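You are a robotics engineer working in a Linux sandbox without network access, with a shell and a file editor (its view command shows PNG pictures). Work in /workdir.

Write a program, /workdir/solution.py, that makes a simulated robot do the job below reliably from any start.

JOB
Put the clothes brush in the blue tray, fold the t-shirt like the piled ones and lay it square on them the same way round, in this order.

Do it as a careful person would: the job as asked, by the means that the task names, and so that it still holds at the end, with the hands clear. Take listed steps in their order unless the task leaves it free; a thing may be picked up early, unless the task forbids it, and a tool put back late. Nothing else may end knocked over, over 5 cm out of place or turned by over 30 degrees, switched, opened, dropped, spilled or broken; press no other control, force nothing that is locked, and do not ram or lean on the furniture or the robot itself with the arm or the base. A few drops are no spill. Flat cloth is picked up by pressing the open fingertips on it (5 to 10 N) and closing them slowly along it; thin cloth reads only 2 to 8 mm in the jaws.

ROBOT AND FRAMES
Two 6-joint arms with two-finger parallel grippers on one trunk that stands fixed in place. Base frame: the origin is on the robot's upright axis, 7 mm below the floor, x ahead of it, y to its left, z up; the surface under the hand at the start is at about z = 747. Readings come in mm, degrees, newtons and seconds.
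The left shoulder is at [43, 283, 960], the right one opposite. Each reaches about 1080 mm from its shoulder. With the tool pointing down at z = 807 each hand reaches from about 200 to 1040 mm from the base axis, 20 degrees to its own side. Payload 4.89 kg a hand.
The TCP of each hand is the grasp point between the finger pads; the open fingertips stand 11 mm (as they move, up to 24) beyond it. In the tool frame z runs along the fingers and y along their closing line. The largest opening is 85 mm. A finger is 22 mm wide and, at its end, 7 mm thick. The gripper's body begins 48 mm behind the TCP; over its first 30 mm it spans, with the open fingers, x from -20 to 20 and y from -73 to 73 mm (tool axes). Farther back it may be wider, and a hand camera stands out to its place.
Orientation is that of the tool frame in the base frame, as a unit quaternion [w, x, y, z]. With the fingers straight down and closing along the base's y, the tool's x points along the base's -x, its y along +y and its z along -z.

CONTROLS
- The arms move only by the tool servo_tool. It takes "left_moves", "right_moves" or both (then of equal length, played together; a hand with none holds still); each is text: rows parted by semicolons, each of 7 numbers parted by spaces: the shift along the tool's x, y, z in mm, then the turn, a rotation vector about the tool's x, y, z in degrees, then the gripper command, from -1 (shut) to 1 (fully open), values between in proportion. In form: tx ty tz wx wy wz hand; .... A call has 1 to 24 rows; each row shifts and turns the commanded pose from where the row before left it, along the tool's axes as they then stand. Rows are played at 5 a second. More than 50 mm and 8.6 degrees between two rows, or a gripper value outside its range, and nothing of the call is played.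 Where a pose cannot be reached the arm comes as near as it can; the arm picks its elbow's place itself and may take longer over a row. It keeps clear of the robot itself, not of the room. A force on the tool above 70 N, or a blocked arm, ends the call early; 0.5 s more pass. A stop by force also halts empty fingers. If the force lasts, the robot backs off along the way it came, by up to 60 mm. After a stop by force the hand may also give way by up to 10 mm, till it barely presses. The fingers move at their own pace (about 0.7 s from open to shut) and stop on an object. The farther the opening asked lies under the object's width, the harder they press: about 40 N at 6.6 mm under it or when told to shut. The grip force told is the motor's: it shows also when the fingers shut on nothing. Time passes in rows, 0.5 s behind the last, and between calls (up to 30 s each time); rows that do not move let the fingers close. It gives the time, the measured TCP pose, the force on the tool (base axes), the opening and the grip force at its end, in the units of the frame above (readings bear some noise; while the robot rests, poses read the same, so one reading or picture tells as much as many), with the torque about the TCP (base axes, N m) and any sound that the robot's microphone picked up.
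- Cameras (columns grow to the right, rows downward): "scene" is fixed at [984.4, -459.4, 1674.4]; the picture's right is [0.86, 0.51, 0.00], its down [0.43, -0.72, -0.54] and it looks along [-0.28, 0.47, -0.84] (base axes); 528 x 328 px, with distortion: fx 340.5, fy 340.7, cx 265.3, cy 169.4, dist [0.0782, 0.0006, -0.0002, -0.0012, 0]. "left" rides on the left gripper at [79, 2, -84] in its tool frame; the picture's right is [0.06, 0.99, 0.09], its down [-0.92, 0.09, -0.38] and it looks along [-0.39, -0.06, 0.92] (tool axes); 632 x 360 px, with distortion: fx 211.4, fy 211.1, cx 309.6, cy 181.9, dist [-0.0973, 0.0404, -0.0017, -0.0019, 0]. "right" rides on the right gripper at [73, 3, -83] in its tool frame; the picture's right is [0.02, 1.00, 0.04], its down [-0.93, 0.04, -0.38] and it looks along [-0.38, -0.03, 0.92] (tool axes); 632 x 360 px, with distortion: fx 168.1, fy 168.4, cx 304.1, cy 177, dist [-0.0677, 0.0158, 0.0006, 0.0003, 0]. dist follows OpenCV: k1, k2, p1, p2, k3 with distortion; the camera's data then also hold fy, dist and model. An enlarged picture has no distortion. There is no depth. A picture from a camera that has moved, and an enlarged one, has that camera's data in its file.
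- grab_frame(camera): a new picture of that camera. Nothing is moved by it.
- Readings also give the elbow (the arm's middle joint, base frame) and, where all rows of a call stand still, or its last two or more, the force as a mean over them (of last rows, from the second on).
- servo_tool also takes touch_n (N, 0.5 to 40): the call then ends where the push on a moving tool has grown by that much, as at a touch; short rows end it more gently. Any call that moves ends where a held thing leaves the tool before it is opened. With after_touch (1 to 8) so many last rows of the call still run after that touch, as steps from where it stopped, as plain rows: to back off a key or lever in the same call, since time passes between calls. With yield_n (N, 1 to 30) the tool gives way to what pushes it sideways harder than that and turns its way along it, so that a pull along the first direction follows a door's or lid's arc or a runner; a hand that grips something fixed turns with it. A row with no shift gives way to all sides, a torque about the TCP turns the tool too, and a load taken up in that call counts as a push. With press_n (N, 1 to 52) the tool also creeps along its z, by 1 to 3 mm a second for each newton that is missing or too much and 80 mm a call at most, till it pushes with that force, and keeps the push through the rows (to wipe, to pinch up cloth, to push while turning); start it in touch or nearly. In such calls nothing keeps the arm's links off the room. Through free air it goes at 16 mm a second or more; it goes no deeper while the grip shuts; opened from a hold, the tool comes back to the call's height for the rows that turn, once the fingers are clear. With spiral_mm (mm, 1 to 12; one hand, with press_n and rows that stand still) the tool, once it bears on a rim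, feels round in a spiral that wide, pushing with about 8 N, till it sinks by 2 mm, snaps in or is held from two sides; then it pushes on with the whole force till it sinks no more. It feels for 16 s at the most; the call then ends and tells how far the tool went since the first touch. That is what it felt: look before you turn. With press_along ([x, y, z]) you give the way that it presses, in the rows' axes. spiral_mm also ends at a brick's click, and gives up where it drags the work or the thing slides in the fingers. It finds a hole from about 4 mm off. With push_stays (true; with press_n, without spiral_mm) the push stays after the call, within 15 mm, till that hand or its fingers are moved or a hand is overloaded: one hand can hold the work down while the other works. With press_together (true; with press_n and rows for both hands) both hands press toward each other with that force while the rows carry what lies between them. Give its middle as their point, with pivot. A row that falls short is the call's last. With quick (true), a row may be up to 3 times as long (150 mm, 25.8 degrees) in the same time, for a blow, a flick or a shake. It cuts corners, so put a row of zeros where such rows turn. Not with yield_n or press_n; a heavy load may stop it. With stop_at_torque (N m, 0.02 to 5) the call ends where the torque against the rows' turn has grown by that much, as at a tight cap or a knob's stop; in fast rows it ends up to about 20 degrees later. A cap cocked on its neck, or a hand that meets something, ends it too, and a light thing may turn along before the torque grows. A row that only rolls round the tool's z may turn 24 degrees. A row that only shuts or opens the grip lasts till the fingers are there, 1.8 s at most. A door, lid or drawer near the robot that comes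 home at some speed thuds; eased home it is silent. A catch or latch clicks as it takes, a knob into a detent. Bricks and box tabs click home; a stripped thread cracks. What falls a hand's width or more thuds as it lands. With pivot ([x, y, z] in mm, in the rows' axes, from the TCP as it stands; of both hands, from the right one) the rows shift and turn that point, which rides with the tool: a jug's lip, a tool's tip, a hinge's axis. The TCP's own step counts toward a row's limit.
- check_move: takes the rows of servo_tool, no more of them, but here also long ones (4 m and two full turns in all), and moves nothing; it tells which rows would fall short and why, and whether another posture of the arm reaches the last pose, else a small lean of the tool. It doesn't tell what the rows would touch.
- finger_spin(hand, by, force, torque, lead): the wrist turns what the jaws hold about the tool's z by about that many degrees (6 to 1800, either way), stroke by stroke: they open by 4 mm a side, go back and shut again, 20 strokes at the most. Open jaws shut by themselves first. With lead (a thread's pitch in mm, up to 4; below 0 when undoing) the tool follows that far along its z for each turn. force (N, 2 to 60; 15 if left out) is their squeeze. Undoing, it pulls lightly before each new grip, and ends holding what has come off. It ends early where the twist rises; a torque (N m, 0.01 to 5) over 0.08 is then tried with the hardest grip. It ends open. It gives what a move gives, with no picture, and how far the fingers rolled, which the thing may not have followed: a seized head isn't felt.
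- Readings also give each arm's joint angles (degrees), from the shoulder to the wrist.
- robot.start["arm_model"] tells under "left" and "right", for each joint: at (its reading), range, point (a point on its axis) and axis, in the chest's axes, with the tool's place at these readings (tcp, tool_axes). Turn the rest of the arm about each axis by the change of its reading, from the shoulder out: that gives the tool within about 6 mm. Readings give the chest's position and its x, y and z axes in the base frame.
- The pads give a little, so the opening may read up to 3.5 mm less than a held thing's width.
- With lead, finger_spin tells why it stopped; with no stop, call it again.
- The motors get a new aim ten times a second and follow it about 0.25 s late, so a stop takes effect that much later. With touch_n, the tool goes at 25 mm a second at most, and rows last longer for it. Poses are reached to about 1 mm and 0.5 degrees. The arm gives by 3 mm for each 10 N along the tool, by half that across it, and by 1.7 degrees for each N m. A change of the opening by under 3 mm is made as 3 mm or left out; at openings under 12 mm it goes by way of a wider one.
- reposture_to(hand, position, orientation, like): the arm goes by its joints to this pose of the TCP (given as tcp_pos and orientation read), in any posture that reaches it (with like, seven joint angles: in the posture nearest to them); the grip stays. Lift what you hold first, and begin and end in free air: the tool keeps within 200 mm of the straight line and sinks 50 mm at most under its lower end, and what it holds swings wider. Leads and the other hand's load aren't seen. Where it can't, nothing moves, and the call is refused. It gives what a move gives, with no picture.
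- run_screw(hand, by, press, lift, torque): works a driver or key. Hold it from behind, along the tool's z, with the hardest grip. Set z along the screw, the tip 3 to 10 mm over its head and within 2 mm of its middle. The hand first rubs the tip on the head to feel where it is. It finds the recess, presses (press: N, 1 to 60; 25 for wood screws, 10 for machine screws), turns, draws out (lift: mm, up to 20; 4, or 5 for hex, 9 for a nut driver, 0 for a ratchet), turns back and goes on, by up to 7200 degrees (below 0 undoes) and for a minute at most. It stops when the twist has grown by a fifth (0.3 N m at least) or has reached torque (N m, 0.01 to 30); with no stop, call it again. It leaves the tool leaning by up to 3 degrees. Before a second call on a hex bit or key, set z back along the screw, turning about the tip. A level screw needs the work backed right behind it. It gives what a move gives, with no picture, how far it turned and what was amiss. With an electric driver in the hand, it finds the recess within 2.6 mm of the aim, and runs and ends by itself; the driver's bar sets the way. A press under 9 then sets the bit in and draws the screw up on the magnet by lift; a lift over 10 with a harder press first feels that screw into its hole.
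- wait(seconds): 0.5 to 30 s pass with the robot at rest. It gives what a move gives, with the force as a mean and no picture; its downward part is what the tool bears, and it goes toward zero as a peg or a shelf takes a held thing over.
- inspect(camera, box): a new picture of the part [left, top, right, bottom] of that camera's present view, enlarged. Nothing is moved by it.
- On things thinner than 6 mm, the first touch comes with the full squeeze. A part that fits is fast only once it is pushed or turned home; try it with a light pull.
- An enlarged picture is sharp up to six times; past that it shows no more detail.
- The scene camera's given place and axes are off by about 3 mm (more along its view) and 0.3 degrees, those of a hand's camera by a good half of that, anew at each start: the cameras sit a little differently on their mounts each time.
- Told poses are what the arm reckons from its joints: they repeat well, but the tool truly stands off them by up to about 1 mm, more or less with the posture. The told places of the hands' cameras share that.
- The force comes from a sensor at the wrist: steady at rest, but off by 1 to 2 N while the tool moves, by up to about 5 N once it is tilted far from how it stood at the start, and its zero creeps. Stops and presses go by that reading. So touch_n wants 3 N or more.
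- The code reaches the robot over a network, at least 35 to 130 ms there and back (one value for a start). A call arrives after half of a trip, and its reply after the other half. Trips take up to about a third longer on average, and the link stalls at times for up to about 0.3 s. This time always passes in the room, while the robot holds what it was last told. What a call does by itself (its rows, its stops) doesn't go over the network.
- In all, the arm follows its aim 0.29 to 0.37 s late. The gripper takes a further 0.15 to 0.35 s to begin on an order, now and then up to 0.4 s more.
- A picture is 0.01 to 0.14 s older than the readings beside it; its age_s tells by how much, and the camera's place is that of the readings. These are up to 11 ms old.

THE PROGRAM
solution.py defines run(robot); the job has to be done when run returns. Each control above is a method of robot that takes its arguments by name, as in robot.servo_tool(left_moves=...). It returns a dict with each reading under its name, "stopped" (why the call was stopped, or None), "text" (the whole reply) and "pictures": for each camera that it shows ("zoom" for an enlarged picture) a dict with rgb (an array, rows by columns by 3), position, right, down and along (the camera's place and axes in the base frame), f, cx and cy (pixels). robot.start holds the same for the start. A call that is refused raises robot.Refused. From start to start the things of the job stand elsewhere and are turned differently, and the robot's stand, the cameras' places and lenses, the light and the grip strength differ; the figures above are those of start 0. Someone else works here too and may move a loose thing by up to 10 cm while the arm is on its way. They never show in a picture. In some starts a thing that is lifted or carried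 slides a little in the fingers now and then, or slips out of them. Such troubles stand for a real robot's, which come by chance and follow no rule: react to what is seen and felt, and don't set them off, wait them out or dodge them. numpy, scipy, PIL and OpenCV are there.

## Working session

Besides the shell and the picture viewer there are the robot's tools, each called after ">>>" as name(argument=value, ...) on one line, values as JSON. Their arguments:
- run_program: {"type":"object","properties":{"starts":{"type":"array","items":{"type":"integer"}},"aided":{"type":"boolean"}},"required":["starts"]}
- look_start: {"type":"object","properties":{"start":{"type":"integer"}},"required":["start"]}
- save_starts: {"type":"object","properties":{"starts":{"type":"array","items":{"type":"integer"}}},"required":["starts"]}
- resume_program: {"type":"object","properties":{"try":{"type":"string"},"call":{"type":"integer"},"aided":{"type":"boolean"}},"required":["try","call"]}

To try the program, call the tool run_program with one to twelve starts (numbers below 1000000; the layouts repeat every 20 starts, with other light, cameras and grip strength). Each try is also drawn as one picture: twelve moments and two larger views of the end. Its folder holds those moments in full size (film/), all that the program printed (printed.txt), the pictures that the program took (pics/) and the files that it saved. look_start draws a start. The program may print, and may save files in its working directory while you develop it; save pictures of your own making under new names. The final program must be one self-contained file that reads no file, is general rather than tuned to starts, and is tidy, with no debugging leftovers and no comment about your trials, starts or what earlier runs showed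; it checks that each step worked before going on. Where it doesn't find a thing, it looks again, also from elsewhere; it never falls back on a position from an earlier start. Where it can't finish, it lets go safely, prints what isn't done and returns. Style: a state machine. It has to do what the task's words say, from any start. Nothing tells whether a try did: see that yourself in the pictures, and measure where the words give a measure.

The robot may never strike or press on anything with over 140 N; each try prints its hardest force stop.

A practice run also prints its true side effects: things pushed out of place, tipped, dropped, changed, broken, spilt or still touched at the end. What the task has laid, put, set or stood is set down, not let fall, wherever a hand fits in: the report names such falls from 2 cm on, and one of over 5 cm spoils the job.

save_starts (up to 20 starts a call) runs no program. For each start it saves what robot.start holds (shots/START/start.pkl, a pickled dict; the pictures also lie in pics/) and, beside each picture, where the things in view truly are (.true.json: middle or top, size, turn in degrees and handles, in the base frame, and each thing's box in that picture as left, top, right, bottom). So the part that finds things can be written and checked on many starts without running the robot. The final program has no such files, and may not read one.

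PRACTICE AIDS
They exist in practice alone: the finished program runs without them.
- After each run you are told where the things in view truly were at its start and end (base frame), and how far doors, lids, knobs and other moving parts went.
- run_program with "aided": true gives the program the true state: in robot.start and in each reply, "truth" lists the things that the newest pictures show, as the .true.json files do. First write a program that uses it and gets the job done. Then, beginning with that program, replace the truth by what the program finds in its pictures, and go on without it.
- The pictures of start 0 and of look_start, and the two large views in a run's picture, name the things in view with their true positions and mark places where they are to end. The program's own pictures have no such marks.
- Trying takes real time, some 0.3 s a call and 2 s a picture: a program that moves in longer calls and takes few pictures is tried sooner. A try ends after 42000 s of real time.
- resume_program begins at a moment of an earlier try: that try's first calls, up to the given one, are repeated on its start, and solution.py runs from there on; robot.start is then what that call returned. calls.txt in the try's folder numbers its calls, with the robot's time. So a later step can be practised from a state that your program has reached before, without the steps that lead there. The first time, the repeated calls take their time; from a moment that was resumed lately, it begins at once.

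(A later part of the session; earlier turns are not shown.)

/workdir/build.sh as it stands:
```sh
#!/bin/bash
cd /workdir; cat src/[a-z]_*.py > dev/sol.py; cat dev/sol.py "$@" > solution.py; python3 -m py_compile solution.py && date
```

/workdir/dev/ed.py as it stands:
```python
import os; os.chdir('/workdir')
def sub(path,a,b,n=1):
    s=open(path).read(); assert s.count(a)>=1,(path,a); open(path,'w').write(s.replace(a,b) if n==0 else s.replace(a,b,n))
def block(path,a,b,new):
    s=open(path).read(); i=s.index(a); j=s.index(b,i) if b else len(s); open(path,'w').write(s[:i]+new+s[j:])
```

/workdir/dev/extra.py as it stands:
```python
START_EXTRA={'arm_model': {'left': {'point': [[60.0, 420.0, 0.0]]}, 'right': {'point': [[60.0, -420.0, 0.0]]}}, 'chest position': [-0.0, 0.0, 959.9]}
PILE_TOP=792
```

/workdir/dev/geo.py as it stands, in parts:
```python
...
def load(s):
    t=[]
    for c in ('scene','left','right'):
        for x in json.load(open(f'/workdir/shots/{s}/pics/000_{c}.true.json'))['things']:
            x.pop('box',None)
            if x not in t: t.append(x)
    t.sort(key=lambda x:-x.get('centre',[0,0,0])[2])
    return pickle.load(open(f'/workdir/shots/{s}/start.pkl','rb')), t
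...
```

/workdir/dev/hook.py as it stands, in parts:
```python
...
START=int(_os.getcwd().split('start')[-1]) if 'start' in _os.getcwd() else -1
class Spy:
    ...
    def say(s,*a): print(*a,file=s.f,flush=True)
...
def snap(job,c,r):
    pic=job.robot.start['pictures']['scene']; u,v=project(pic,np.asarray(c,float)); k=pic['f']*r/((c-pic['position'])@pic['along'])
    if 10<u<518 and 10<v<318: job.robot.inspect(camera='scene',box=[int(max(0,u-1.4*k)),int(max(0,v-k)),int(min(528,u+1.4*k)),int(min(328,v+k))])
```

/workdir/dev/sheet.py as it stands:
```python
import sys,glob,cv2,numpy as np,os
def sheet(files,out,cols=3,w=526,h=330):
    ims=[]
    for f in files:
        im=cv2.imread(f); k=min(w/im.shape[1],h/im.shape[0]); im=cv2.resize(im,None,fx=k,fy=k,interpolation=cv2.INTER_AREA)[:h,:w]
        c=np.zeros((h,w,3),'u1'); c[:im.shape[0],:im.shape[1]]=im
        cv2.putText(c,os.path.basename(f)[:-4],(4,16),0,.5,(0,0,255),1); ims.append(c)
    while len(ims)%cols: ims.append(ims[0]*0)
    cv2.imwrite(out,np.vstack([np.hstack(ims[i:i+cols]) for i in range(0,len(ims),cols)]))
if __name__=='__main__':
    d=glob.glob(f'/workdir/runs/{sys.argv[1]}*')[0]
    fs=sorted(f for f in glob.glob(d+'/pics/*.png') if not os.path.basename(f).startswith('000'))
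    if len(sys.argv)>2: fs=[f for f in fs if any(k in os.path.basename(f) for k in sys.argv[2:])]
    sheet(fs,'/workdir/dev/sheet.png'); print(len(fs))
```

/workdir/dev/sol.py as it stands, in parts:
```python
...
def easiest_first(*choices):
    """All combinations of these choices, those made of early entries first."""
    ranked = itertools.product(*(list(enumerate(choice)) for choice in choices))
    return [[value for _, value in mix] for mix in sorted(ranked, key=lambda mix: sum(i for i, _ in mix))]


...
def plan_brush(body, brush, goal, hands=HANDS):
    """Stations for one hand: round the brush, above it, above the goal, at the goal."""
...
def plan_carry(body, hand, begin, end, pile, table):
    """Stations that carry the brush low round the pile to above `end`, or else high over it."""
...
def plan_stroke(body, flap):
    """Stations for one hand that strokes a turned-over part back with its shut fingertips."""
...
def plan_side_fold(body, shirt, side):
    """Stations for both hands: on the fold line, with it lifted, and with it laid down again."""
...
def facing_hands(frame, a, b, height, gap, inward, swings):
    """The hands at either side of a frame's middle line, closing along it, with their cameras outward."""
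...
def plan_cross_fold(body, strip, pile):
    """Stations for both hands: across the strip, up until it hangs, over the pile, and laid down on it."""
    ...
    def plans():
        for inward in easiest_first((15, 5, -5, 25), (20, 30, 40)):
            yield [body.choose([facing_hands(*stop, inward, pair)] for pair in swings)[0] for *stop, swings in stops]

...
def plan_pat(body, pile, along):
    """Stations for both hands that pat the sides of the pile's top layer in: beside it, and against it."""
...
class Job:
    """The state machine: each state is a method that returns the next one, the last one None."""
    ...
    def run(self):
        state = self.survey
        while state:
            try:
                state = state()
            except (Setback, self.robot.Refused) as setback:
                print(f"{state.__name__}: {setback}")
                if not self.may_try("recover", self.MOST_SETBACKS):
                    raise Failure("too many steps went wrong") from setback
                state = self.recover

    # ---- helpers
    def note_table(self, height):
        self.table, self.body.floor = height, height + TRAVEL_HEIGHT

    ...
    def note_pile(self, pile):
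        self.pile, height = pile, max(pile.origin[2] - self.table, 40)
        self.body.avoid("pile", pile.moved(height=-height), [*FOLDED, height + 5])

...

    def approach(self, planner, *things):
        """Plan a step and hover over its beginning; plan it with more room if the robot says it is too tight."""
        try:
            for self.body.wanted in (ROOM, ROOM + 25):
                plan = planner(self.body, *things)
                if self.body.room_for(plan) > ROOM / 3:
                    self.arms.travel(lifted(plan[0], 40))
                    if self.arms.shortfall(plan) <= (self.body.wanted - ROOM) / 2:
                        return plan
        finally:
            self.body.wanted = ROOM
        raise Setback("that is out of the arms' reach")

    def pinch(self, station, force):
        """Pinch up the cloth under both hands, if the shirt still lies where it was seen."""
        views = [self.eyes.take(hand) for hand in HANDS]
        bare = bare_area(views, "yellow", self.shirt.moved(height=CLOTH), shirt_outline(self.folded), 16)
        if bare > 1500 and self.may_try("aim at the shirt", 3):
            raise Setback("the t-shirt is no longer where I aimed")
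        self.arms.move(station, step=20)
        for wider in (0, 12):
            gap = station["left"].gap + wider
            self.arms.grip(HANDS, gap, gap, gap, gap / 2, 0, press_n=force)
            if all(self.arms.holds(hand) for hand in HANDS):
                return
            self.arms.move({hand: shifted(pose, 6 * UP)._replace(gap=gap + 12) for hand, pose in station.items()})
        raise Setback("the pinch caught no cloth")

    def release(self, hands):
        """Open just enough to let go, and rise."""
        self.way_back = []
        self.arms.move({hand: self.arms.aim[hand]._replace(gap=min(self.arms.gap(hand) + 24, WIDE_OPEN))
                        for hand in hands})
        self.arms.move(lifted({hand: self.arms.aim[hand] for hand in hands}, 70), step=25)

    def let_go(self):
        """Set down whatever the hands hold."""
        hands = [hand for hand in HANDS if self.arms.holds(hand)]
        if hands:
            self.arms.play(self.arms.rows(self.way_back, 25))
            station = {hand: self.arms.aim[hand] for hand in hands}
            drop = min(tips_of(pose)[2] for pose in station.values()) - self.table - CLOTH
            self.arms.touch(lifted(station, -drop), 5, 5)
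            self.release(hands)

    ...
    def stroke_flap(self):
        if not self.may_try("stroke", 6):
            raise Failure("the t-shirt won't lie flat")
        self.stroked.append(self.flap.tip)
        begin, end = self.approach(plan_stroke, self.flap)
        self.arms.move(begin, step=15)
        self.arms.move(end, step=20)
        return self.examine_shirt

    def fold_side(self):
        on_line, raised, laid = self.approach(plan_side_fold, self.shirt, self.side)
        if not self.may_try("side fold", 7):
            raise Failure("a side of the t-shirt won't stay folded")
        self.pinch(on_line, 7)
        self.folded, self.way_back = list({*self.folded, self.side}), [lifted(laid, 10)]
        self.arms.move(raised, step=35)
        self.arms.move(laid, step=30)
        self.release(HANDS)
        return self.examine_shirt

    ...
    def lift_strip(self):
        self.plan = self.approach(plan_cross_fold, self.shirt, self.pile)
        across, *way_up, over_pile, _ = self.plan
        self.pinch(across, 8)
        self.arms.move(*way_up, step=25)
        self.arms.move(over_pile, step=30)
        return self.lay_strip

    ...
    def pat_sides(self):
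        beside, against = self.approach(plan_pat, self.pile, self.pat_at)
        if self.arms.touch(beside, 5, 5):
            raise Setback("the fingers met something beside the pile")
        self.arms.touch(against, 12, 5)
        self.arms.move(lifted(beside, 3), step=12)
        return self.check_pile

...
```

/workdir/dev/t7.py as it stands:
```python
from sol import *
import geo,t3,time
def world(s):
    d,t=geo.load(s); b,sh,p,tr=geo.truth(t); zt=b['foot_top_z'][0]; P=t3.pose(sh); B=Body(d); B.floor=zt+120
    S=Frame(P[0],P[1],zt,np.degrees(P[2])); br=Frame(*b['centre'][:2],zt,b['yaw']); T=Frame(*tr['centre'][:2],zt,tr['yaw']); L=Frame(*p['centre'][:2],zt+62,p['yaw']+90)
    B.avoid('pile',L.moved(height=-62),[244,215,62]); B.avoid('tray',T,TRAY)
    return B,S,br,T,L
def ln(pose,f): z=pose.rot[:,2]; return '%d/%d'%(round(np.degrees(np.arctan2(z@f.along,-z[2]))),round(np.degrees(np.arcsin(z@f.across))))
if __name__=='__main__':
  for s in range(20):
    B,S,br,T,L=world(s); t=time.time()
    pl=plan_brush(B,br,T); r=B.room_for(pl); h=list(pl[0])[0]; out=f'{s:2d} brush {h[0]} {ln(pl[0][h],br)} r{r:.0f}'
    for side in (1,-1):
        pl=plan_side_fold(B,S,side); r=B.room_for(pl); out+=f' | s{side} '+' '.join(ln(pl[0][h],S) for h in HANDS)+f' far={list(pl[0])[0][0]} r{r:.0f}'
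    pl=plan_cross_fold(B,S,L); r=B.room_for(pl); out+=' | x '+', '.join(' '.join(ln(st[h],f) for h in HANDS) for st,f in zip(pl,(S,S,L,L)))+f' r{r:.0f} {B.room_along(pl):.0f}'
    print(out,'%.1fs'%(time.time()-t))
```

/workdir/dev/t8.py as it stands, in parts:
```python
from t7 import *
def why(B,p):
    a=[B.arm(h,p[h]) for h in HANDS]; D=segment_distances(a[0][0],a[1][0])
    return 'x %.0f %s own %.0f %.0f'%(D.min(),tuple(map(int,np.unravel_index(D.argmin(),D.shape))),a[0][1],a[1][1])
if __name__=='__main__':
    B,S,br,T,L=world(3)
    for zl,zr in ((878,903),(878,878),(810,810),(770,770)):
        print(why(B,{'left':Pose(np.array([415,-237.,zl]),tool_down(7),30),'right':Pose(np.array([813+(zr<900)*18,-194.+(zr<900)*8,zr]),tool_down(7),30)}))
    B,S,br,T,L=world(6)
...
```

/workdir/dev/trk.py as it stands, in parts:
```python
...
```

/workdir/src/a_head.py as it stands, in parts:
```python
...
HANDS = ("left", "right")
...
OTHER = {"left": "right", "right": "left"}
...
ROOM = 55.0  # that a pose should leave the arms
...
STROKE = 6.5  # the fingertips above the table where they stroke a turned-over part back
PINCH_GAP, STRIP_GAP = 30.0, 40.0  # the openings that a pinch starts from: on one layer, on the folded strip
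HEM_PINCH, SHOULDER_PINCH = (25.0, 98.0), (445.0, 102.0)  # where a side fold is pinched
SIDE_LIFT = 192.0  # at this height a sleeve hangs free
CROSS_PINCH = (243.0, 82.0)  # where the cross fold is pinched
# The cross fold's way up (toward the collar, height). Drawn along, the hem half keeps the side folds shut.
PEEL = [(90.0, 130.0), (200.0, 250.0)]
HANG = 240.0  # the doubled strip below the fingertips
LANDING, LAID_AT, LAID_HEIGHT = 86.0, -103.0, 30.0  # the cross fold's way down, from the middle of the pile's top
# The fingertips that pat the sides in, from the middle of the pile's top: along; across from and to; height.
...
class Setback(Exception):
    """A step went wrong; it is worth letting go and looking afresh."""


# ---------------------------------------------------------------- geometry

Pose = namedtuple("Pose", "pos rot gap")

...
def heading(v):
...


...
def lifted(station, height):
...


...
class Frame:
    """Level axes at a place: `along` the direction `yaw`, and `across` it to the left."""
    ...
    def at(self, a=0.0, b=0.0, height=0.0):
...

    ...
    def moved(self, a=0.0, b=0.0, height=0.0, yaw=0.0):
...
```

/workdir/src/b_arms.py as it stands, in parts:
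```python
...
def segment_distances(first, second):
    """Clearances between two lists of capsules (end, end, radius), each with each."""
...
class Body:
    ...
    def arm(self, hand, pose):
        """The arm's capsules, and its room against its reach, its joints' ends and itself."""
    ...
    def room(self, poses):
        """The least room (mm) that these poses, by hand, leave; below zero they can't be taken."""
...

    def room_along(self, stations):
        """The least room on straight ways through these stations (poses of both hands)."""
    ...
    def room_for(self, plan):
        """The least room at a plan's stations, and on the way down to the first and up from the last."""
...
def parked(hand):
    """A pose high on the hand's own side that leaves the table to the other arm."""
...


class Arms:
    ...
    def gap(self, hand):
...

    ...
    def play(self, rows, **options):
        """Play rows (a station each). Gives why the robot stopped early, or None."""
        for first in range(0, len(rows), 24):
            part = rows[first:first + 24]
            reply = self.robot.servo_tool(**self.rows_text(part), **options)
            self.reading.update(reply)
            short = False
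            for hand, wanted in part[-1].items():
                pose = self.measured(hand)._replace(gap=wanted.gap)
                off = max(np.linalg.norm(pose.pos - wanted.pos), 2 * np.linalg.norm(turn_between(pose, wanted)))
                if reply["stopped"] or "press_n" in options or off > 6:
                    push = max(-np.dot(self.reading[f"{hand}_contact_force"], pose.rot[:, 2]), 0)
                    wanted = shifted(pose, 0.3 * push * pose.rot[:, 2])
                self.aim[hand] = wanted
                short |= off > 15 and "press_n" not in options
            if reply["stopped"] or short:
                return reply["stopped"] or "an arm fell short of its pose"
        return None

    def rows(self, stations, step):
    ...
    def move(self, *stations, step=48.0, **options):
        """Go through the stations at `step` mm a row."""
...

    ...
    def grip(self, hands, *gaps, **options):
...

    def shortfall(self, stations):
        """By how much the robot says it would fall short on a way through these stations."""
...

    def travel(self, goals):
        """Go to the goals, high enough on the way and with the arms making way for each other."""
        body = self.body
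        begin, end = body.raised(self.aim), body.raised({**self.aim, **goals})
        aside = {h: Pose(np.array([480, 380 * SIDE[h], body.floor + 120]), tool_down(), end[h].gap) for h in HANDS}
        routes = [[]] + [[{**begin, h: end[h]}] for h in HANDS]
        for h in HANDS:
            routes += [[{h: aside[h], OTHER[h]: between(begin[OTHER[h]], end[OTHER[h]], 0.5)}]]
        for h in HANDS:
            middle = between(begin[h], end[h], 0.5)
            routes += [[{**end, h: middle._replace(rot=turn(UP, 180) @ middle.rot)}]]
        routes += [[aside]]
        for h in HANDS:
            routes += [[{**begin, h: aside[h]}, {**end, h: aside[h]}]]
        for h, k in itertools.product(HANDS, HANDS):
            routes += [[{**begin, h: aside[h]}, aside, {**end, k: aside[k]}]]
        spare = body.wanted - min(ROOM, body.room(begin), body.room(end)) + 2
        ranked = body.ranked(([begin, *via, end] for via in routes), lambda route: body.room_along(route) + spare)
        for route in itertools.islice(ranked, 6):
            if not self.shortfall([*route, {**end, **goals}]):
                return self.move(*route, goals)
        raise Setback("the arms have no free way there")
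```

View /workdir/dev/sheet.png

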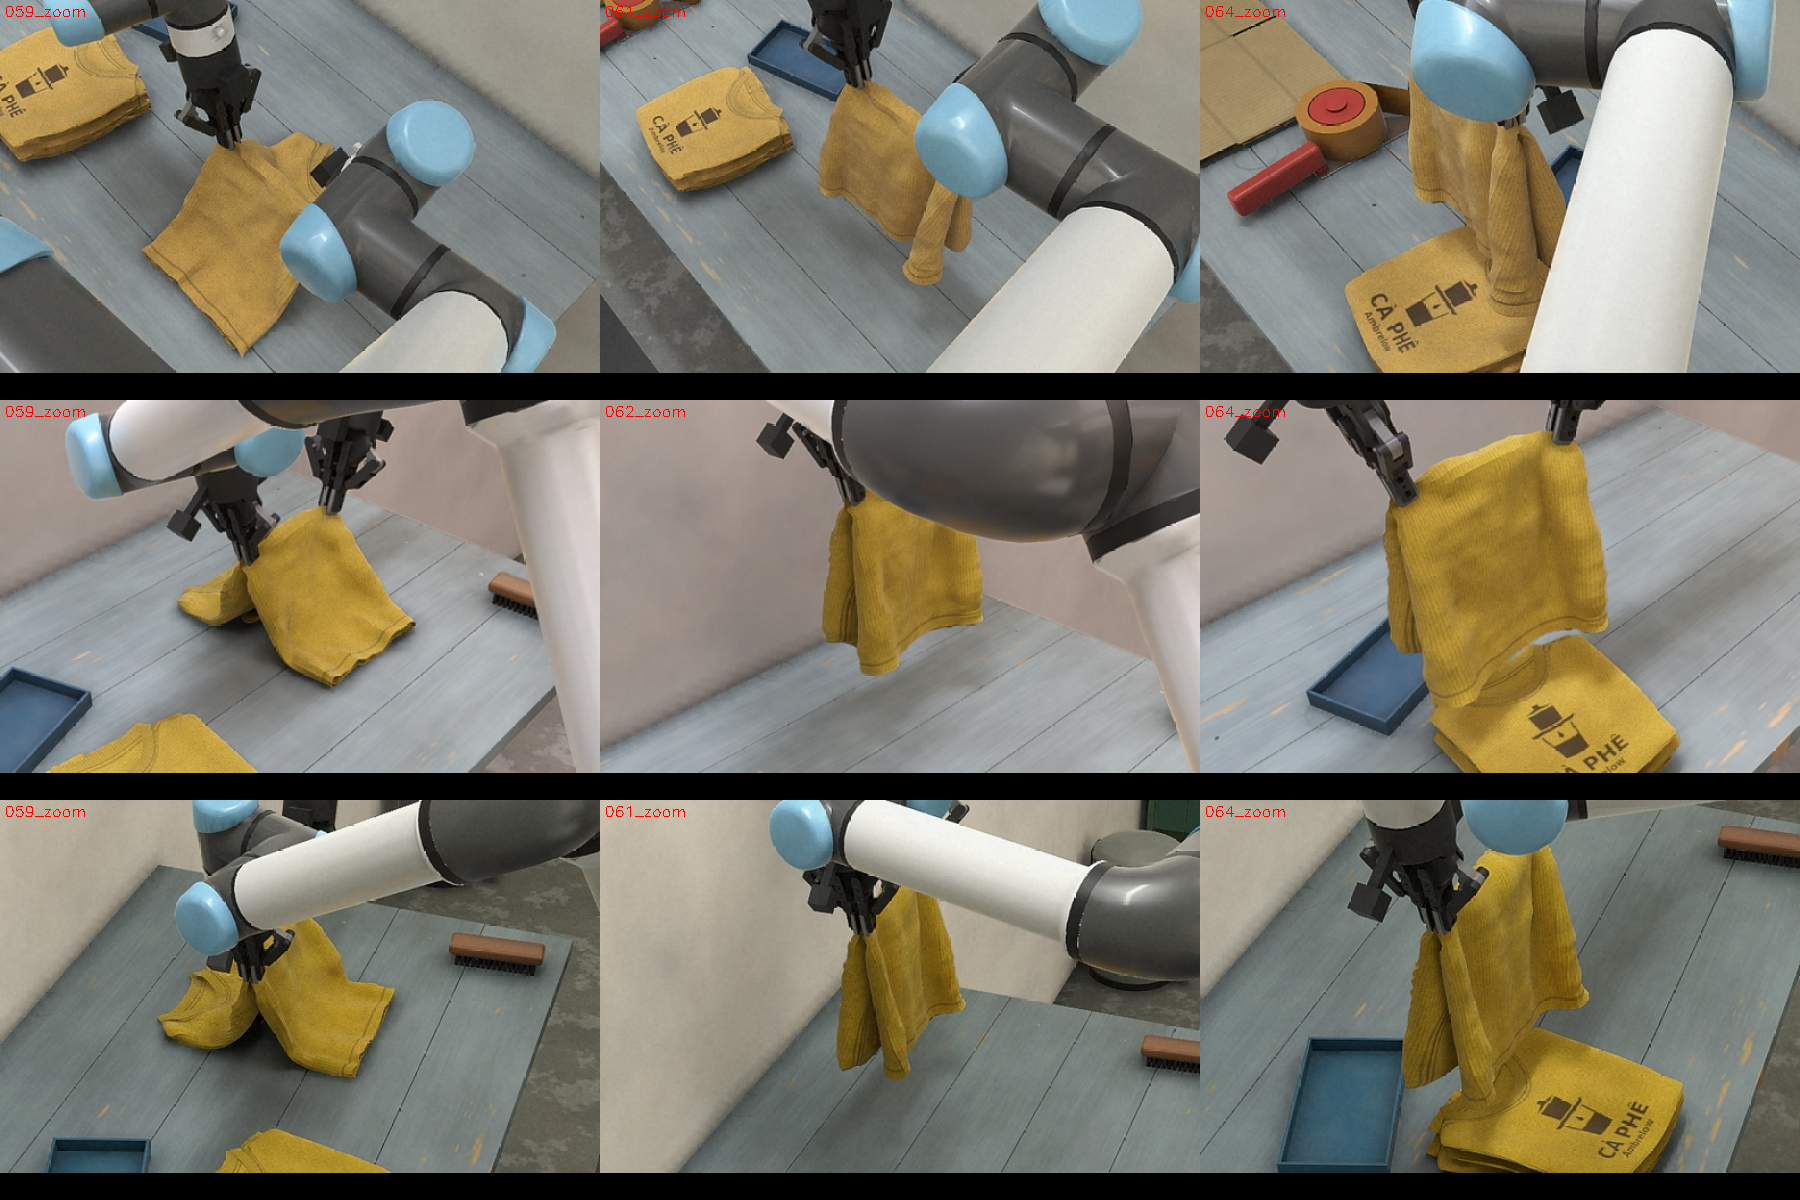

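```bash
cd /workdir && cat > dev/mkres.py <<'EOF'
# mkres.py RUN STATE : prints the call to resume at (end of STATE, last occurrence) and writes dev/extra.py with the frames for all given runs
import sys,re,pickle
s=pickle.load(open('/workdir/shots/14/start.pkl','rb'))
out={}
for run in sys.argv[2:]:
    n=0
    for l in open(f'/workdir/runs/{run}/log.txt'):
        m=re.match(r'#(\d+) ',l)
        if m: n=int(m[1])
        if l.startswith('   => '+sys.argv[1]):
            d={k:tuple(map(float,v.split())) for k,v in re.findall(r'(\w+) \(([^)]*)\)',l)}; d['table']=float(l.split()[-1]); call=n
    out[int(run.split('start')[1])]=d; print(run,'call',call)
open('/workdir/dev/extra.py','w').write('START_EXTRA='+repr({'arm_model':{h:{'point':[list(map(float,s['arm_model'][h]['point'][0]))]} for h in('left','right')},'chest position':list(map(float,s['chest position']))})+'\nKNOWN='+repr(out)+'''
RUN=int(_os.path.basename(_os.getcwd()).split('_')[0])
def resumed(raw):
    pics={c:raw.grab_frame(camera=c)['pictures'][c] for c in ('left','right','scene')}
    robot=Spy(raw); robot.start={**START_EXTRA,**raw.start,'pictures':pics}
    j=Job(robot); K=KNOWN[START]; j.note_table(K['table']); j.shirt=Frame(*K['shirt']); j.note_pile(Frame(*K['pile'])); j.folded=[-1,1]
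    return robot,j
''')
EOF
python3 dev/mkres.py examine_pile 017_start408
cat > dev/e10.py <<'EOF'
# b, gap, force, extra lean after pinch, inward shift after pinch
VARS=[(45,40,8,0,0),(45,70,8,0,0),(82,70,8,0,0)]
def run(raw):
    robot,j=resumed(raw); A=j.arms; S=j.shirt; b,g,f,dl,db=V=VARS[(RUN-18)%len(VARS)]
    def pair(fr,a,b,h,g,dl=0,sw=0): return facing_hands(fr,a,b,h,g,(15+dl,20+dl),(sw,sw))
    def see(tag,c,r=260): robot.say('@@',tag); snap(j,c,r)
    st=pair(S,243,b,10,g); A.travel(lifted(st,40)); A.move(st,step=20); A.grip(HANDS,g,g,g,g*.75,g/2,g/4,0,press_n=f)
    print(V,[(A.gap(h),A.reading[h+'_gripper_force']) for h in HANDS])
    A.move(pair(S,333,b-db,130,0,dl),pair(S,443,b-db,250,0,dl),pair(S,443,b-db,300,0,dl),step=25); see('hang',S.at(443,0,180),190)
EOF
./build.sh dev/hook.py dev/extra.py dev/e10.py; cd dev; python3 -c "
from t7 import *
B,S,*_=world(8)
for b in (82,60,45,30): print(b,[round(B.room(facing_hands(S,243,b,10,70,l,(0,0)))) for l in ((15,20),(25,30),(30,35))])"
```

```text
017_start408 call 88
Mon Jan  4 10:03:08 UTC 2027
82 [97, 134, 127]
60 [53, 90, 92]
45 [23, 60, 62]
30 [-7, 30, 32]
```

```bash
cd /workdir && sed -i 's/(15+dl,20+dl)/(15+dl+10*(V[0]<55),20+dl+8*(V[0]<55))/' dev/e10.py && ./build.sh dev/hook.py dev/extra.py dev/e10.py
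```

```text
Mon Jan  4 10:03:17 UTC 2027
```

>>> resume_program(try="017_start408", call=88, aided=true)

```text
start 408: the program ran to its end; ended at 146 s after 9 calls; force stops 0; side effects: shirt is still touched; picture: runs/018_start408/film.png
truly, at the start (base frame, mm): clothes brush middle [407.0, -338.0, 754.0], turned 4.0 degrees; blue tray top [725.0, 383.0, 741.0], turned -100.0 degrees; yellow t-shirt middle [569.0, -64.0, 740.0], its own corners (two of the hem, then the upper outer ends) [[307.0, 100.0, 738.0], [322.0, -261.0, 739.0], [598.0, -174.0, 746.0], [691.0, 207.0, 739.0]], the middle of its top edge [795.0, -65.0, 738.0], 97% lying open; blue tray middle [725.0, 383.0, 749.0], turned -100.0 degrees; folded yellow t-shirt middle [488.0, 343.0, 789.0], turned -76.0 degrees; folded yellow t-shirt middle [494.0, 343.0, 768.0], turned -75.0 degrees; folded yellow t-shirt middle [499.0, 351.0, 747.0], turned -78.0 degrees
truly, at the end (base frame, mm): clothes brush middle [725.0, 379.0, 759.0], turned 81.0 degrees; yellow t-shirt middle [757.0, -79.0, 915.0], its own corners (two of the hem, then the upper outer ends) [[713.0, -7.0, 778.0], [736.0, -176.0, 796.0], [752.0, -128.0, 842.0], [757.0, -44.0, 806.0]], the middle of its top edge [768.0, -74.0, 811.0], 11% lying open
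(45, 40, 8, 0, 0) [(3.8, 18.6), (3.5, 30.7)]
```

>>> resume_program(try="017_start408", call=88, aided=true)

```text
start 408: the program ran to its end; ended at 147 s after 9 calls; force stops 0; side effects: shirt is still touched; picture: runs/019_start408/film.png
truly, at the start (base frame, mm): clothes brush middle [407.0, -338.0, 754.0], turned 4.0 degrees; blue tray top [725.0, 383.0, 741.0], turned -100.0 degrees; yellow t-shirt middle [569.0, -64.0, 740.0], its own corners (two of the hem, then the upper outer ends) [[307.0, 100.0, 738.0], [322.0, -261.0, 739.0], [598.0, -174.0, 746.0], [691.0, 207.0, 739.0]], the middle of its top edge [795.0, -65.0, 738.0], 97% lying open; blue tray middle [725.0, 383.0, 749.0], turned -100.0 degrees; folded yellow t-shirt middle [488.0, 343.0, 789.0], turned -76.0 degrees; folded yellow t-shirt middle [494.0, 343.0, 768.0], turned -75.0 degrees; folded yellow t-shirt middle [499.0, 351.0, 747.0], turned -78.0 degrees
truly, at the end (base frame, mm): clothes brush middle [725.0, 379.0, 759.0], turned 81.0 degrees; yellow t-shirt middle [753.0, -75.0, 947.0], its own corners (two of the hem, then the upper outer ends) [[737.0, -34.0, 821.0], [753.0, -119.0, 824.0], [741.0, -70.0, 895.0], [766.0, -122.0, 904.0]], the middle of its top edge [776.0, -69.0, 829.0], 8% lying open
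(45, 70, 8, 0, 0) [(6.7, 24.1), (7.0, 13.5)]
```

>>> resume_program(try="017_start408", call=88, aided=true)

```text
start 408: the program ran to its end; ended at 146 s after 9 calls; force stops 0; side effects: shirt is still touched; picture: runs/020_start408/film.png
truly, at the start (base frame, mm): clothes brush middle [407.0, -338.0, 754.0], turned 4.0 degrees; blue tray top [725.0, 383.0, 741.0], turned -100.0 degrees; yellow t-shirt middle [569.0, -64.0, 740.0], its own corners (two of the hem, then the upper outer ends) [[307.0, 100.0, 738.0], [322.0, -261.0, 739.0], [598.0, -174.0, 746.0], [691.0, 207.0, 739.0]], the middle of its top edge [795.0, -65.0, 738.0], 97% lying open; blue tray middle [725.0, 383.0, 749.0], turned -100.0 degrees; folded yellow t-shirt middle [488.0, 343.0, 789.0], turned -76.0 degrees; folded yellow t-shirt middle [494.0, 343.0, 768.0], turned -75.0 degrees; folded yellow t-shirt middle [499.0, 351.0, 747.0], turned -78.0 degrees
truly, at the end (base frame, mm): clothes brush middle [725.0, 379.0, 759.0], turned 81.0 degrees; yellow t-shirt middle [755.0, -68.0, 942.0], its own corners (two of the hem, then the upper outer ends) [[741.0, -13.0, 820.0], [749.0, -127.0, 820.0], [753.0, -73.0, 883.0], [766.0, -68.0, 858.0]], the middle of its top edge [777.0, -65.0, 826.0], 10% lying open
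(82, 70, 8, 0, 0) [(6.4, 19.8), (8.0, 7.5)]
```

```bash
cd /workdir; ls -ld --time-style=full-iso runs/01[89]* runs/02*/ | cut -c30-; python3 dev/trk.py 018 019 020; python3 - <<'EOF'
import sys; sys.path.insert(0,'dev')
import sheet,glob
sheet.sheet([sorted(glob.glob(f'runs/{r}*/pics/*.png'))[-1] for r in ('018','019','020')],'dev/sheet.png',3,500,360)
EOF
```

```text
 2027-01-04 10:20:20.193427249 +0000 runs/018_start408
 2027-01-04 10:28:59.373449148 +0000 runs/019_start408
 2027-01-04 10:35:16.737465064 +0000 runs/020_start408/
408 hang h168 x-84 d27
408 hang h85 x52 d75
408 hang h114 x-5 d47
```

View /workdir/dev/sheet.png

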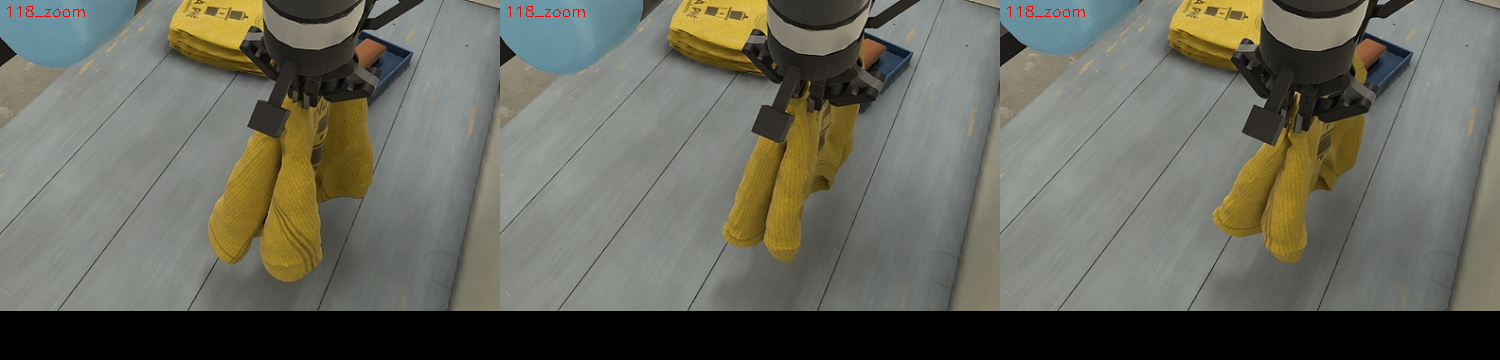

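```bash
cd /workdir && grep -m1 -A9 '== aim_at_brush' runs/017_start401/log.txt | cut -c1-250; echo; grep -m1 -A16 '== aim_at_brush' runs/017_start413/log.txt | grep -v '^     [TP]' | cut -c1-250; echo; grep -B8 -A3 'blocked' runs/017_start413/log.txt | grep -v '^     [TP]'| cut -c1-250; cd dev; python3 - <<'EOF'
from t8 import *
for s in range(20):
    B,S,br,T,L=world(s); pl=plan_brush(B,br,T); r=B.room_for(pl); h=list(pl[0])[0]
    print(s,h,br.origin[:2],ln(pl[0][h],br),round(heading(-pl[0][h].rot[:,0])),round(r),[why(B,{**st,OTHER[h]:parked(OTHER[h])}) for st in pl[:2]])
EOF
```

```text
== aim_at_brush
#15 check  real=18 left hand would fall short: row 2 (row 2: the arm would meet the other arm; short by 57.0 mm and 1.0 degrees; no clear posture reaches the last pose from here; it does with the tool turned by [-14.0,  
#16 check  real=18 left hand would fall short: row 3, 4 (row 3: the arm would meet the other arm; short by 58.0 mm and 1.0 degrees; no clear posture reaches the last pose from here; it does with the tool turned by [-14. 
#17 check  real=18 left hand would fall short: row 3, 4 (row 3: the arm would meet the other arm; short by 49.0 mm and 2.0 degrees; no clear posture reaches the last pose from here; it does with the tool turned by [-14. 
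#18 check  real=19 left hand would fall short: row 3 (row 3: the arm would meet the other arm; short by 57.0 mm and 1.0 degrees; no clear posture reaches the last pose from here; it does with the tool turned by [-14.0,  
#19 check  real=19 left hand would fall short: row 2, 3, 4 (row 2: joint 6 at its end (1 is at the shoulder); short by 30.0 mm and 9.0 degrees; no clear posture reaches the last pose from here; it does with the tool tur 
#20 check  real=19 left hand would fall short: row 2, 3 (row 2: the arm would meet the other arm; short by 35.0 mm and 1.0 degrees; no clear posture reaches the last pose from here; it does with the tool turned by [-14. 
   => aim_at_brush shirt (225 -85 737 -0.8) pile (393 312 787 -22.4) tray (640 346 734 73.2) brush (289 -327 734 153.9) table 733.9
== recover
   => recover shirt (225 -85 737 -0.8) pile (393 312 787 -22.4) tray (640 346 734 73.2) brush (289 -327 734 153.9) table 733.9

== aim_at_brush
#15 check  real=20 left hand would fall short: row 2, 3 (row 2: the arm would meet the other arm; short by 12.0 mm and 0.0 degrees; no clear posture reaches the last pose from here; it does with the tool turned by [-30. 
#16 check  real=20 left hand would fall short: row 3, 4 (row 3: the arm would meet the other arm; short by 12.0 mm and 0.0 degrees; no clear posture reaches the last pose from here; it does with the tool turned by [-30. 
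#17 check  real=20 left hand would fall short: row 3, 4 (row 3: the arm would meet the other arm; short by 9.0 mm and 0.0 degrees; no clear posture reaches the last pose from here; it does with the tool turned by [-30.0 
#19 servo  real=25 t=25.6 | l [332.1,-263.1,893.9] F[-0.3,-0.1,-0.2] g85.3/0.1 | r [402.3,-632.3,1198.2] F[0.2,-0.4,0.0] g85.3/0.0 left hand out of reach, approached as far as the arm can: row 23 (row 23: the arm would meet the other arm; short by 12
#20 grab_ {'camera': 'left'} real=26 
   => aim_at_brush shirt (246 -3 754 -5.0) pile (447 430 807 -20.4) tray (703 412 749 91.8) brush (334 -278 749 6.7) table 749.2
== grasp_brush
#21 servo  real=27 t=26.6 | l [332.8,-265.2,880.1] F[-0.1,-0.6,0.7] g85.3/0.1 left hand out of reach, approached as far as the arm can: row 1 (row 1: the arm would meet the other arm; short by 6.0 mm and 0.0 degrees) 
   => grasp_brush shirt (246 -3 754 -5.0) pile (447 430 807 -20.4) tray (703 412 749 91.8) brush (334 -278 749 6.7) table 749.2
== recover
   => recover shirt (246 -3 754 -5.0) pile (447 430 807 -20.4) tray (703 412 749 91.8) brush (334 -278 749 6.7) table 749.2
== look_for_brush
#23 servo  real=30 t=31.2 | l [738.3,409.9,1046.4] F[0.1,-0.5,0.0] g85.3/0.1 | r [401.0,-640.7,1200.5] F[-0.4,0.2,-0.1] g85.3/0.0 
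#24 inspe {'camera': 'left', 'box': [223, 17, 427, 215]} real=31 

#64 servo  real=67 t=71.8 | l [400.3,640.0,1199.7] F[0.2,-0.4,0.1] g85.3/0.0 | r [373.3,-273.8,1044.1] F[-0.1,-1.0,0.1] g85.3/0.0 
#65 inspe {'camera': 'right', 'box': [214, 10, 407, 204]} real=67 
   => look_for_brush shirt (246 -3 754 -5.0) pile (447 430 807 -20.4) tray (702 412 749 91.9) brush (332 -275 749 6.8) table 749.2
== aim_at_brush
#66 check  real=68 left hand would fall short: row 2, 3 (row 2: the arm would meet the other arm; short by 14.0 mm and 0.0 degrees; no clear posture reaches the last pose from here; it does with the tool turned by [-30. 
#67 check  real=68 left hand would fall short: row 3, 4 (row 3: the arm would meet the other arm; short by 14.0 mm and 0.0 degrees; no clear posture reaches the last pose from here; it does with the tool turned by [-30. 
#68 check  real=68 left hand would fall short: row 3, 4 (row 3: the arm would meet the other arm; short by 9.0 mm and 0.0 degrees; no clear posture reaches the last pose from here; it does with the tool turned by [-30.0 
#70 servo  real=72 t=77.5 | l [331.8,-224.9,907.0] F[-0.4,-1.6,-0.1] g85.3/0.0 | r [407.9,-610.1,1176.7] F[-0.2,-1.5,-0.2] g85.3/0.0 stopped in row 24 (left hand): the arm was blocked (arm near the other arm); the commanded
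   => aim_at_brush shirt (246 -3 754 -5.0) pile (447 430 807 -20.4) tray (702 412 749 91.9) brush (332 -275 749 6.8) table 749.2
== recover
   => recover shirt (246 -3 754 -5.0) pile (447 430 807 -20.4) tray (702 412 749 91.9) brush (332 -275 749 6.8) table 749.2
0 left [ 637. -349.] 28/0 -18 41 ['x 191 (6, 1) own 47 121', 'x 203 (6, 1) own 41 121']
1 left [ 291. -325.] 0/0 -26 90 ['x 7 (7, 1) own 147 121', 'x -34 (8, 1) own 131 121']
2 left [ 415. -359.] 10/0 -31 89 ['x 64 (6, 1) own 104 121', 'x 66 (8, 1) own 91 121']
3 left [ 592. -329.] 28/0 4 51 ['x 140 (6, 1) own 58 121', 'x 159 (6, 1) own 51 121']
4 left [ 508. -327.] -10/0 -16 71 ['x 140 (6, 1) own 85 121', 'x 149 (8, 1) own 71 121']
5 left [ 475. -207.] 0/0 19 90 ['x 164 (8, 1) own 152 121', 'x 150 (8, 1) own 152 121']
6 left [ 530. -329.] 10/0 -16 61 ['x 155 (6, 1) own 72 121', 'x 171 (8, 1) own 61 121']
7 left [ 387. -285.] 0/0 22 90 ['x 76 (8, 1) own 145 121', 'x 44 (8, 1) own 133 121']
8 left [ 407. -338.] 0/0 4 77 ['x 88 (8, 1) own 92 121', 'x 59 (8, 1) own 77 121']
9 left [ 344. -238.] 0/0 12 90 ['x 58 (8, 1) own 150 121', 'x 24 (8, 1) own 150 121']
10 left [ 428. -295.] 0/0 -27 90 ['x 122 (6, 1) own 122 121', 'x 101 (8, 1) own 106 121']
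11 left [ 367. -206.] 0/0 -9 90 ['x 109 (8, 1) own 164 121', 'x 84 (8, 1) own 164 121']
12 left [ 534. -315.] 10/0 0 61 ['x 158 (6, 1) own 74 121', 'x 170 (8, 1) own 61 121']
13 left [ 335. -276.] 0/0 7 90 ['x 33 (8, 1) own 152 121', 'x -1 (8, 1) own 152 121']
14 left [ 380. -300.] 0/0 4 90 ['x 72 (8, 1) own 139 121', 'x 33 (8, 1) own 124 121']
15 left [ 492. -333.] 10/0 -19 76 ['x 125 (6, 1) own 89 121', 'x 135 (8, 1) own 76 121']
16 left [ 361. -255.] 0/0 -16 90 ['x 78 (8, 1) own 165 121', 'x 53 (8, 1) own 165 121']
17 left [ 445. -415.] 28/0 -11 58 ['x 6 (6, 1) own 64 121', 'x 33 (6, 2) own 58 121']
18 right [ 429. -445.] -28/0 6 60 ['x 465 (3, 3) own 121 111', 'x 425 (3, 3) own 121 111']
19 left [ 604. -369.] 28/0 17 -5 ['x 144 (6, 1) own -5 121', 'x 170 (6, 1) own -14 121']
```

```bash
cd /workdir/dev && python3 - <<'EOF'
from ed import *
B='src/b_arms.py'
block(B,'    def room(self, poses):','    def room_along','''    def room(self, station):
        """The least room (mm) at a station, with a hand that it leaves out parked; below zero it can't be taken."""
        (left, left_room), (right, right_room) = (self.arm(hand, station.get(hand) or parked(hand)) for hand in HANDS)
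        return min(left_room, right_room, segment_distances(left, right).min())

''')
EOF
cd .. && ./build.sh && cd dev && python3 - <<'EOF'
from t8 import *
for s in range(20):
    B,S,br,T,L=world(s); out=''
    for leg in range(3):
        pl=plan_brush(B,br,T); r=B.room_for(pl); goal='tray'
        if r<45: pl=plan_brush(B,br,S.moved(200)); r=B.room_for(pl); goal='half'
        h=list(pl[0])[0]; w=plan_carry(B,h,pl[0][h],pl[3][h],L,S.origin[2])
        out+=f' | {goal} {h[0]} {ln(pl[0][h],br)} y{heading(-pl[0][h].rot[:,0]):.0f}>{heading(-pl[3][h].rot[:,0]):.0f} r{r:.0f} carry h{w[0][h].pos[2]-S.origin[2]-33:.0f} r{B.room_along(w):.0f}'
        if goal=='tray': break
        br=S.moved(200)
    print(s,out)
EOF
grep -A14 '== carry_brush' ../runs/017_start406/log.txt | grep -v '^     [TP]' | cut -c1-170 | head -24
```

```text
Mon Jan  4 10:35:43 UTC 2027
0  | half r 0/0 y-18>-4 r121 carry h44 r121 | tray l 0/0 y-4>71 r67 carry h44 r78
1  | tray r -28/0 y-26>-107 r56 carry h44 r56
2  | tray l 10/0 y-31>83 r64 carry h44 r97
3  | tray l 28/0 y4>-80 r51 carry h44 r97
4  | tray l -10/0 y-16>-73 r71 carry h44 r117
5  | tray l 0/0 y19>-77 r90 carry h44 r121
6  | tray l 10/0 y-16>-81 r61 carry h44 r108
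7  | tray l 0/0 y-158>82 r80 carry h44 r105
8  | tray l 0/0 y4>80 r59 carry h44 r95
9  | tray l 0/0 y-168>73 r57 carry h44 r81
10  | tray l 0/0 y-27>-90 r90 carry h44 r121
11  | tray l 0/0 y-9>85 r84 carry h44 r115
12  | tray l 10/0 y-0>-68 r61 carry h44 r98
13  | tray l -20/0 y-173>-88 r71 carry h44 r101
14  | tray l 0/0 y-176>-73 r70 carry h44 r106
15  | tray l 10/0 y-19>84 r76 carry h44 r100
16  | tray l 0/0 y164>77 r75 carry h44 r98
17  | half r 0/0 y-11>-3 r121 carry h44 r121 | tray l 0/0 y-3>-80 r90 carry h44 r121
18  | tray r -28/0 y6>-93 r60 carry h44 r66
19  | half r 0/0 y17>4 r121 carry h44 r121 | tray l 0/0 y4>-85 r90 carry h44 r116
== carry_brush
#22 servo  real=33 t=32.2 | l [525.7,-327.2,810.2] F[0.0,-0.2,-1.4] g44.1/38.0 
#23 servo  real=47 t=33.8 | l [554.5,-178.5,810.1] F[0.1,-0.3,-0.2] g2.7/1.9 stopped in row 5 (left hand): the held thing left the tool; the commanded pose is now the 
   => carry_brush shirt (289 -78 733 6.6) pile (428 351 789 -0.3) tray (671 420 735 98.6) brush None table 735.0
== recover
#24 servo {'touch_n': 5} real=57 t=36.5 | l [554.4,-178.4,763.0] F[0.5,-0.3,0.2] g0.0/31.6 
#25 servo  real=73 t=38.0 | l [554.4,-178.5,763.0] F[0.5,-0.4,0.5] g24.0/0.2 
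#26 servo  real=79 t=39.3 | l [554.4,-178.3,832.2] F[1.0,0.3,-0.5] g24.0/0.0 
   => recover shirt (289 -78 733 6.6) pile (428 351 789 -0.3) tray (671 420 735 98.6) brush None table 735.0
== look_for_brush
#28 servo  real=82 t=43.3 | l [715.6,414.4,1028.1] F[-0.2,-0.2,-0.4] g85.2/0.0 | r [400.8,-639.7,1202.7] F[0.2,0.2,0.6] g85.2/0.0 
#29 inspe {'camera': 'left', 'box': [237, 30, 408, 185]} real=82 
#31 servo  real=85 t=46.7 | l [576.2,293.8,1232.0] F[-0.4,-0.1,-0.5] g85.2/0.0 | r [563.7,-197.6,1224.5] F[-0.4,0.5,1.1] g85.2/0.0 
--
== carry_brush
#44 servo  real=106 t=63.0 | l [543.8,-242.7,810.4] F[0.4,-0.3,-0.8] g44.4/38.4 
#45 servo  real=111 t=67.7 | l [669.8,419.4,810.6] F[-0.4,-0.8,-0.9] g44.4/38.4 
#46 grab_ {'camera': 'left'} real=112 
   => carry_brush shirt (289 -78 733 6.6) pile (428 351 789 -0.3) tray (671 419 735 98.6) brush None table 735.0
== set_brush_down
#47 servo {'touch_n': 5} real=117 t=71.8 | l [669.7,419.8,769.7] F[0.6,0.0,0.2] g44.1/37.1 stopped in row 17 (left hand): the force on the tool changed by as much as was 
#48 servo  real=118 t=73.3 | l [669.6,419.8,769.7] F[0.4,0.2,0.3] g68.7/0.1 
#49 servo  real=119 t=74.6 | l [669.4,419.4,840.1] F[-0.4,0.3,-0.5] g68.7/0.1 
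   => set_brush_down shirt (289 -78 733 6.6) pile (428 351 789 -0.3) tray (671 419 735 98.6) brush (671 419 735 0.0) table 735.0
```

```bash
cd /workdir/dev && python3 - <<'EOF'
from ed import *
H='src/a_head.py'; B='src/b_arms.py'; G='src/g_job.py'; E='src/e_plan.py'
sub(H,'''it is worth letting go and looking afresh."""
''','''it is worth letting go and looking afresh."""


class TooTight(Setback):
    """The arms can't follow a plan; the next one has to leave them more room."""
''')
sub(H,'PINCH_GAP, STRIP_GAP = 30.0, 40.0','PINCH_GAP, STRIP_GAP = 30.0, 70.0')
sub(H,'(243.0, 82.0)','(245.0, 50.0)')
sub(H,'HANG = 240.0','HANG = 222.0')
sub(H,'86.0, -103.0, 30.0','86.0, -90.0, 30.0')
sub(H,'(200.0, 250.0)]','(185.0, 232.0)]')
sub(B,'raise Setback("the arms have no free way there")','raise TooTight("the arms have no free way there")')
sub(B,'''            if reply["stopped"] or short:
                return reply["stopped"] or "an arm fell short of its pose"
        return None
''','''            if reply["stopped"]:
                return reply["stopped"]
            if short:
                raise TooTight("an arm fell short of its pose")
        return None

    def rest(self):
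        self.reading.update(self.robot.wait(seconds=0.8))
''')
sub(G,'''                state = self.recover
''','''                self.body.wanted += 12 * isinstance(setback, TooTight)
                state = self.recover
''')
block(G,'    def approach','    def pinch','''    def approach(self, plan):
        """Hover over a plan's beginning, and make sure that the arms can follow it."""
        if self.body.room_for(plan) < ROOM / 3:
            raise Setback("that is out of the arms' reach")
        self.arms.travel(lifted(plan[0], 40))
        if self.arms.shortfall(plan) > 4 + (self.body.wanted - ROOM) / 3:
            raise TooTight("the arms would fall short")
        return plan

''')
sub(G,'self.approach(plan_stroke, self.flap)','self.approach(plan_stroke(self.body, self.flap))')
sub(G,'self.approach(plan_side_fold, self.shirt, self.side)','self.approach(plan_side_fold(self.body, self.shirt, self.side))')
sub(G,'self.approach(plan_cross_fold, self.shirt, self.pile)','self.approach(plan_cross_fold(self.body, self.shirt, self.pile))')
sub(G,'self.approach(plan_pat, self.pile, self.pat_at)','self.approach(plan_pat(self.body, self.pile, self.pat_at))')
sub(G,'''        self.way_back = []
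        self.arms.move({hand: self.arms.aim[hand]._replace''','''        self.way_back, self.body.wanted = [], ROOM
        self.arms.move({hand: self.arms.aim[hand]._replace''')
sub(G,'''        """Set down whatever the hands hold."""
''','''        """Set down whatever the hands hold."""
        self.arms.rest()
        way, self.way_back = self.way_back, []
''')
sub(G,'self.arms.rows(self.way_back, 25)','self.arms.rows(way, 25)')
sub(G,'''            self.arms.grip(HANDS, gap, gap, gap, gap / 2, 0, press_n=force)''','''            self.arms.grip(HANDS, gap, gap, *np.linspace(gap, 0, 2 + int(gap / 18)), press_n=force)''')
sub(E,'easiest_first((15, 5, -5, 25), (20, 30, 40))','easiest_first((22, 14, 30, 6, -2), (26, 34, 42))')
EOF
cd .. && ./build.sh && cd dev && python3 - <<'EOF'
import sol
from t7 import *
for b,g in ((45,70),(55,80)):
  sol.CROSS_PINCH=(245,b); sol.STRIP_GAP=g; out=''
  for s in range(20):
    B,S,br,T,L=world(s); t=time.time()
    pl=plan_cross_fold(B,S,L); r=B.room_for(pl); out+=f'{s}: '+' '.join(ln(pl[-1][h],L) for h in HANDS)+f' r{r:.0f} | '
  print(out)
EOF
```

```text
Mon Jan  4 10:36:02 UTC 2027
0: 10/-22 10/34 r60 | 1: -10/-22 -20/34 r60 | 2: 0/-22 10/34 r60 | 3: 0/-22 10/34 r60 | 4: 0/-22 10/34 r60 | 5: -40/-14 -40/34 r52 | 6: 0/-22 10/34 r60 | 7: 0/-22 0/34 r59 | 8: 0/-22 10/34 r60 | 9: 0/-22 0/34 r60 | 10: -40/-22 -40/34 r60 | 11: -20/-22 -20/34 r60 | 12: -10/-22 10/34 r60 | 13: -10/-22 -10/34 r57 | 14: 10/-22 10/34 r60 | 15: 10/-22 10/34 r60 | 16: 10/-22 10/34 r60 | 17: 0/-22 10/34 r60 | 18: 10/-22 10/34 r60 | 19: 10/-22 10/34 r60 | 
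0: 10/-22 10/26 r64 | 1: -10/-22 -20/26 r69 | 2: 0/-22 10/26 r57 | 3: 0/-22 10/26 r62 | 4: 0/-22 10/26 r69 | 5: -40/-6 -40/42 r55 | 6: 10/-22 10/26 r55 | 7: 0/-22 0/26 r56 | 8: 0/-22 10/26 r69 | 9: 0/-22 0/26 r62 | 10: -40/-22 -40/26 r61 | 11: -30/-22 -10/26 r55 | 12: -10/-22 10/26 r60 | 13: -10/-22 -10/26 r56 | 14: 10/-22 10/26 r69 | 15: 10/-22 10/26 r69 | 16: 10/-22 10/26 r69 | 17: 0/-22 10/26 r66 | 18: 10/-22 10/26 r59 | 19: 10/-22 10/26 r57 | 
```

```bash
cd /workdir && cat > dev/var.py <<'EOF'
_V={421:(45,70),425:(55,70),430:(45,70),431:(55,70),433:(45,80),428:(55,80),429:(45,80),435:(55,80),437:(65,80),438:(50,60),423:(50,60),422:(65,80)}[START]
CROSS_PINCH=(245,_V[0]); STRIP_GAP=_V[1]; HANG=222+(70-STRIP_GAP)/2; LAID_AT=-90-(70-STRIP_GAP)/2
EOF
./build.sh dev/hook.py dev/full.py dev/var.py
```

```text
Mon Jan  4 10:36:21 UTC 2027
```

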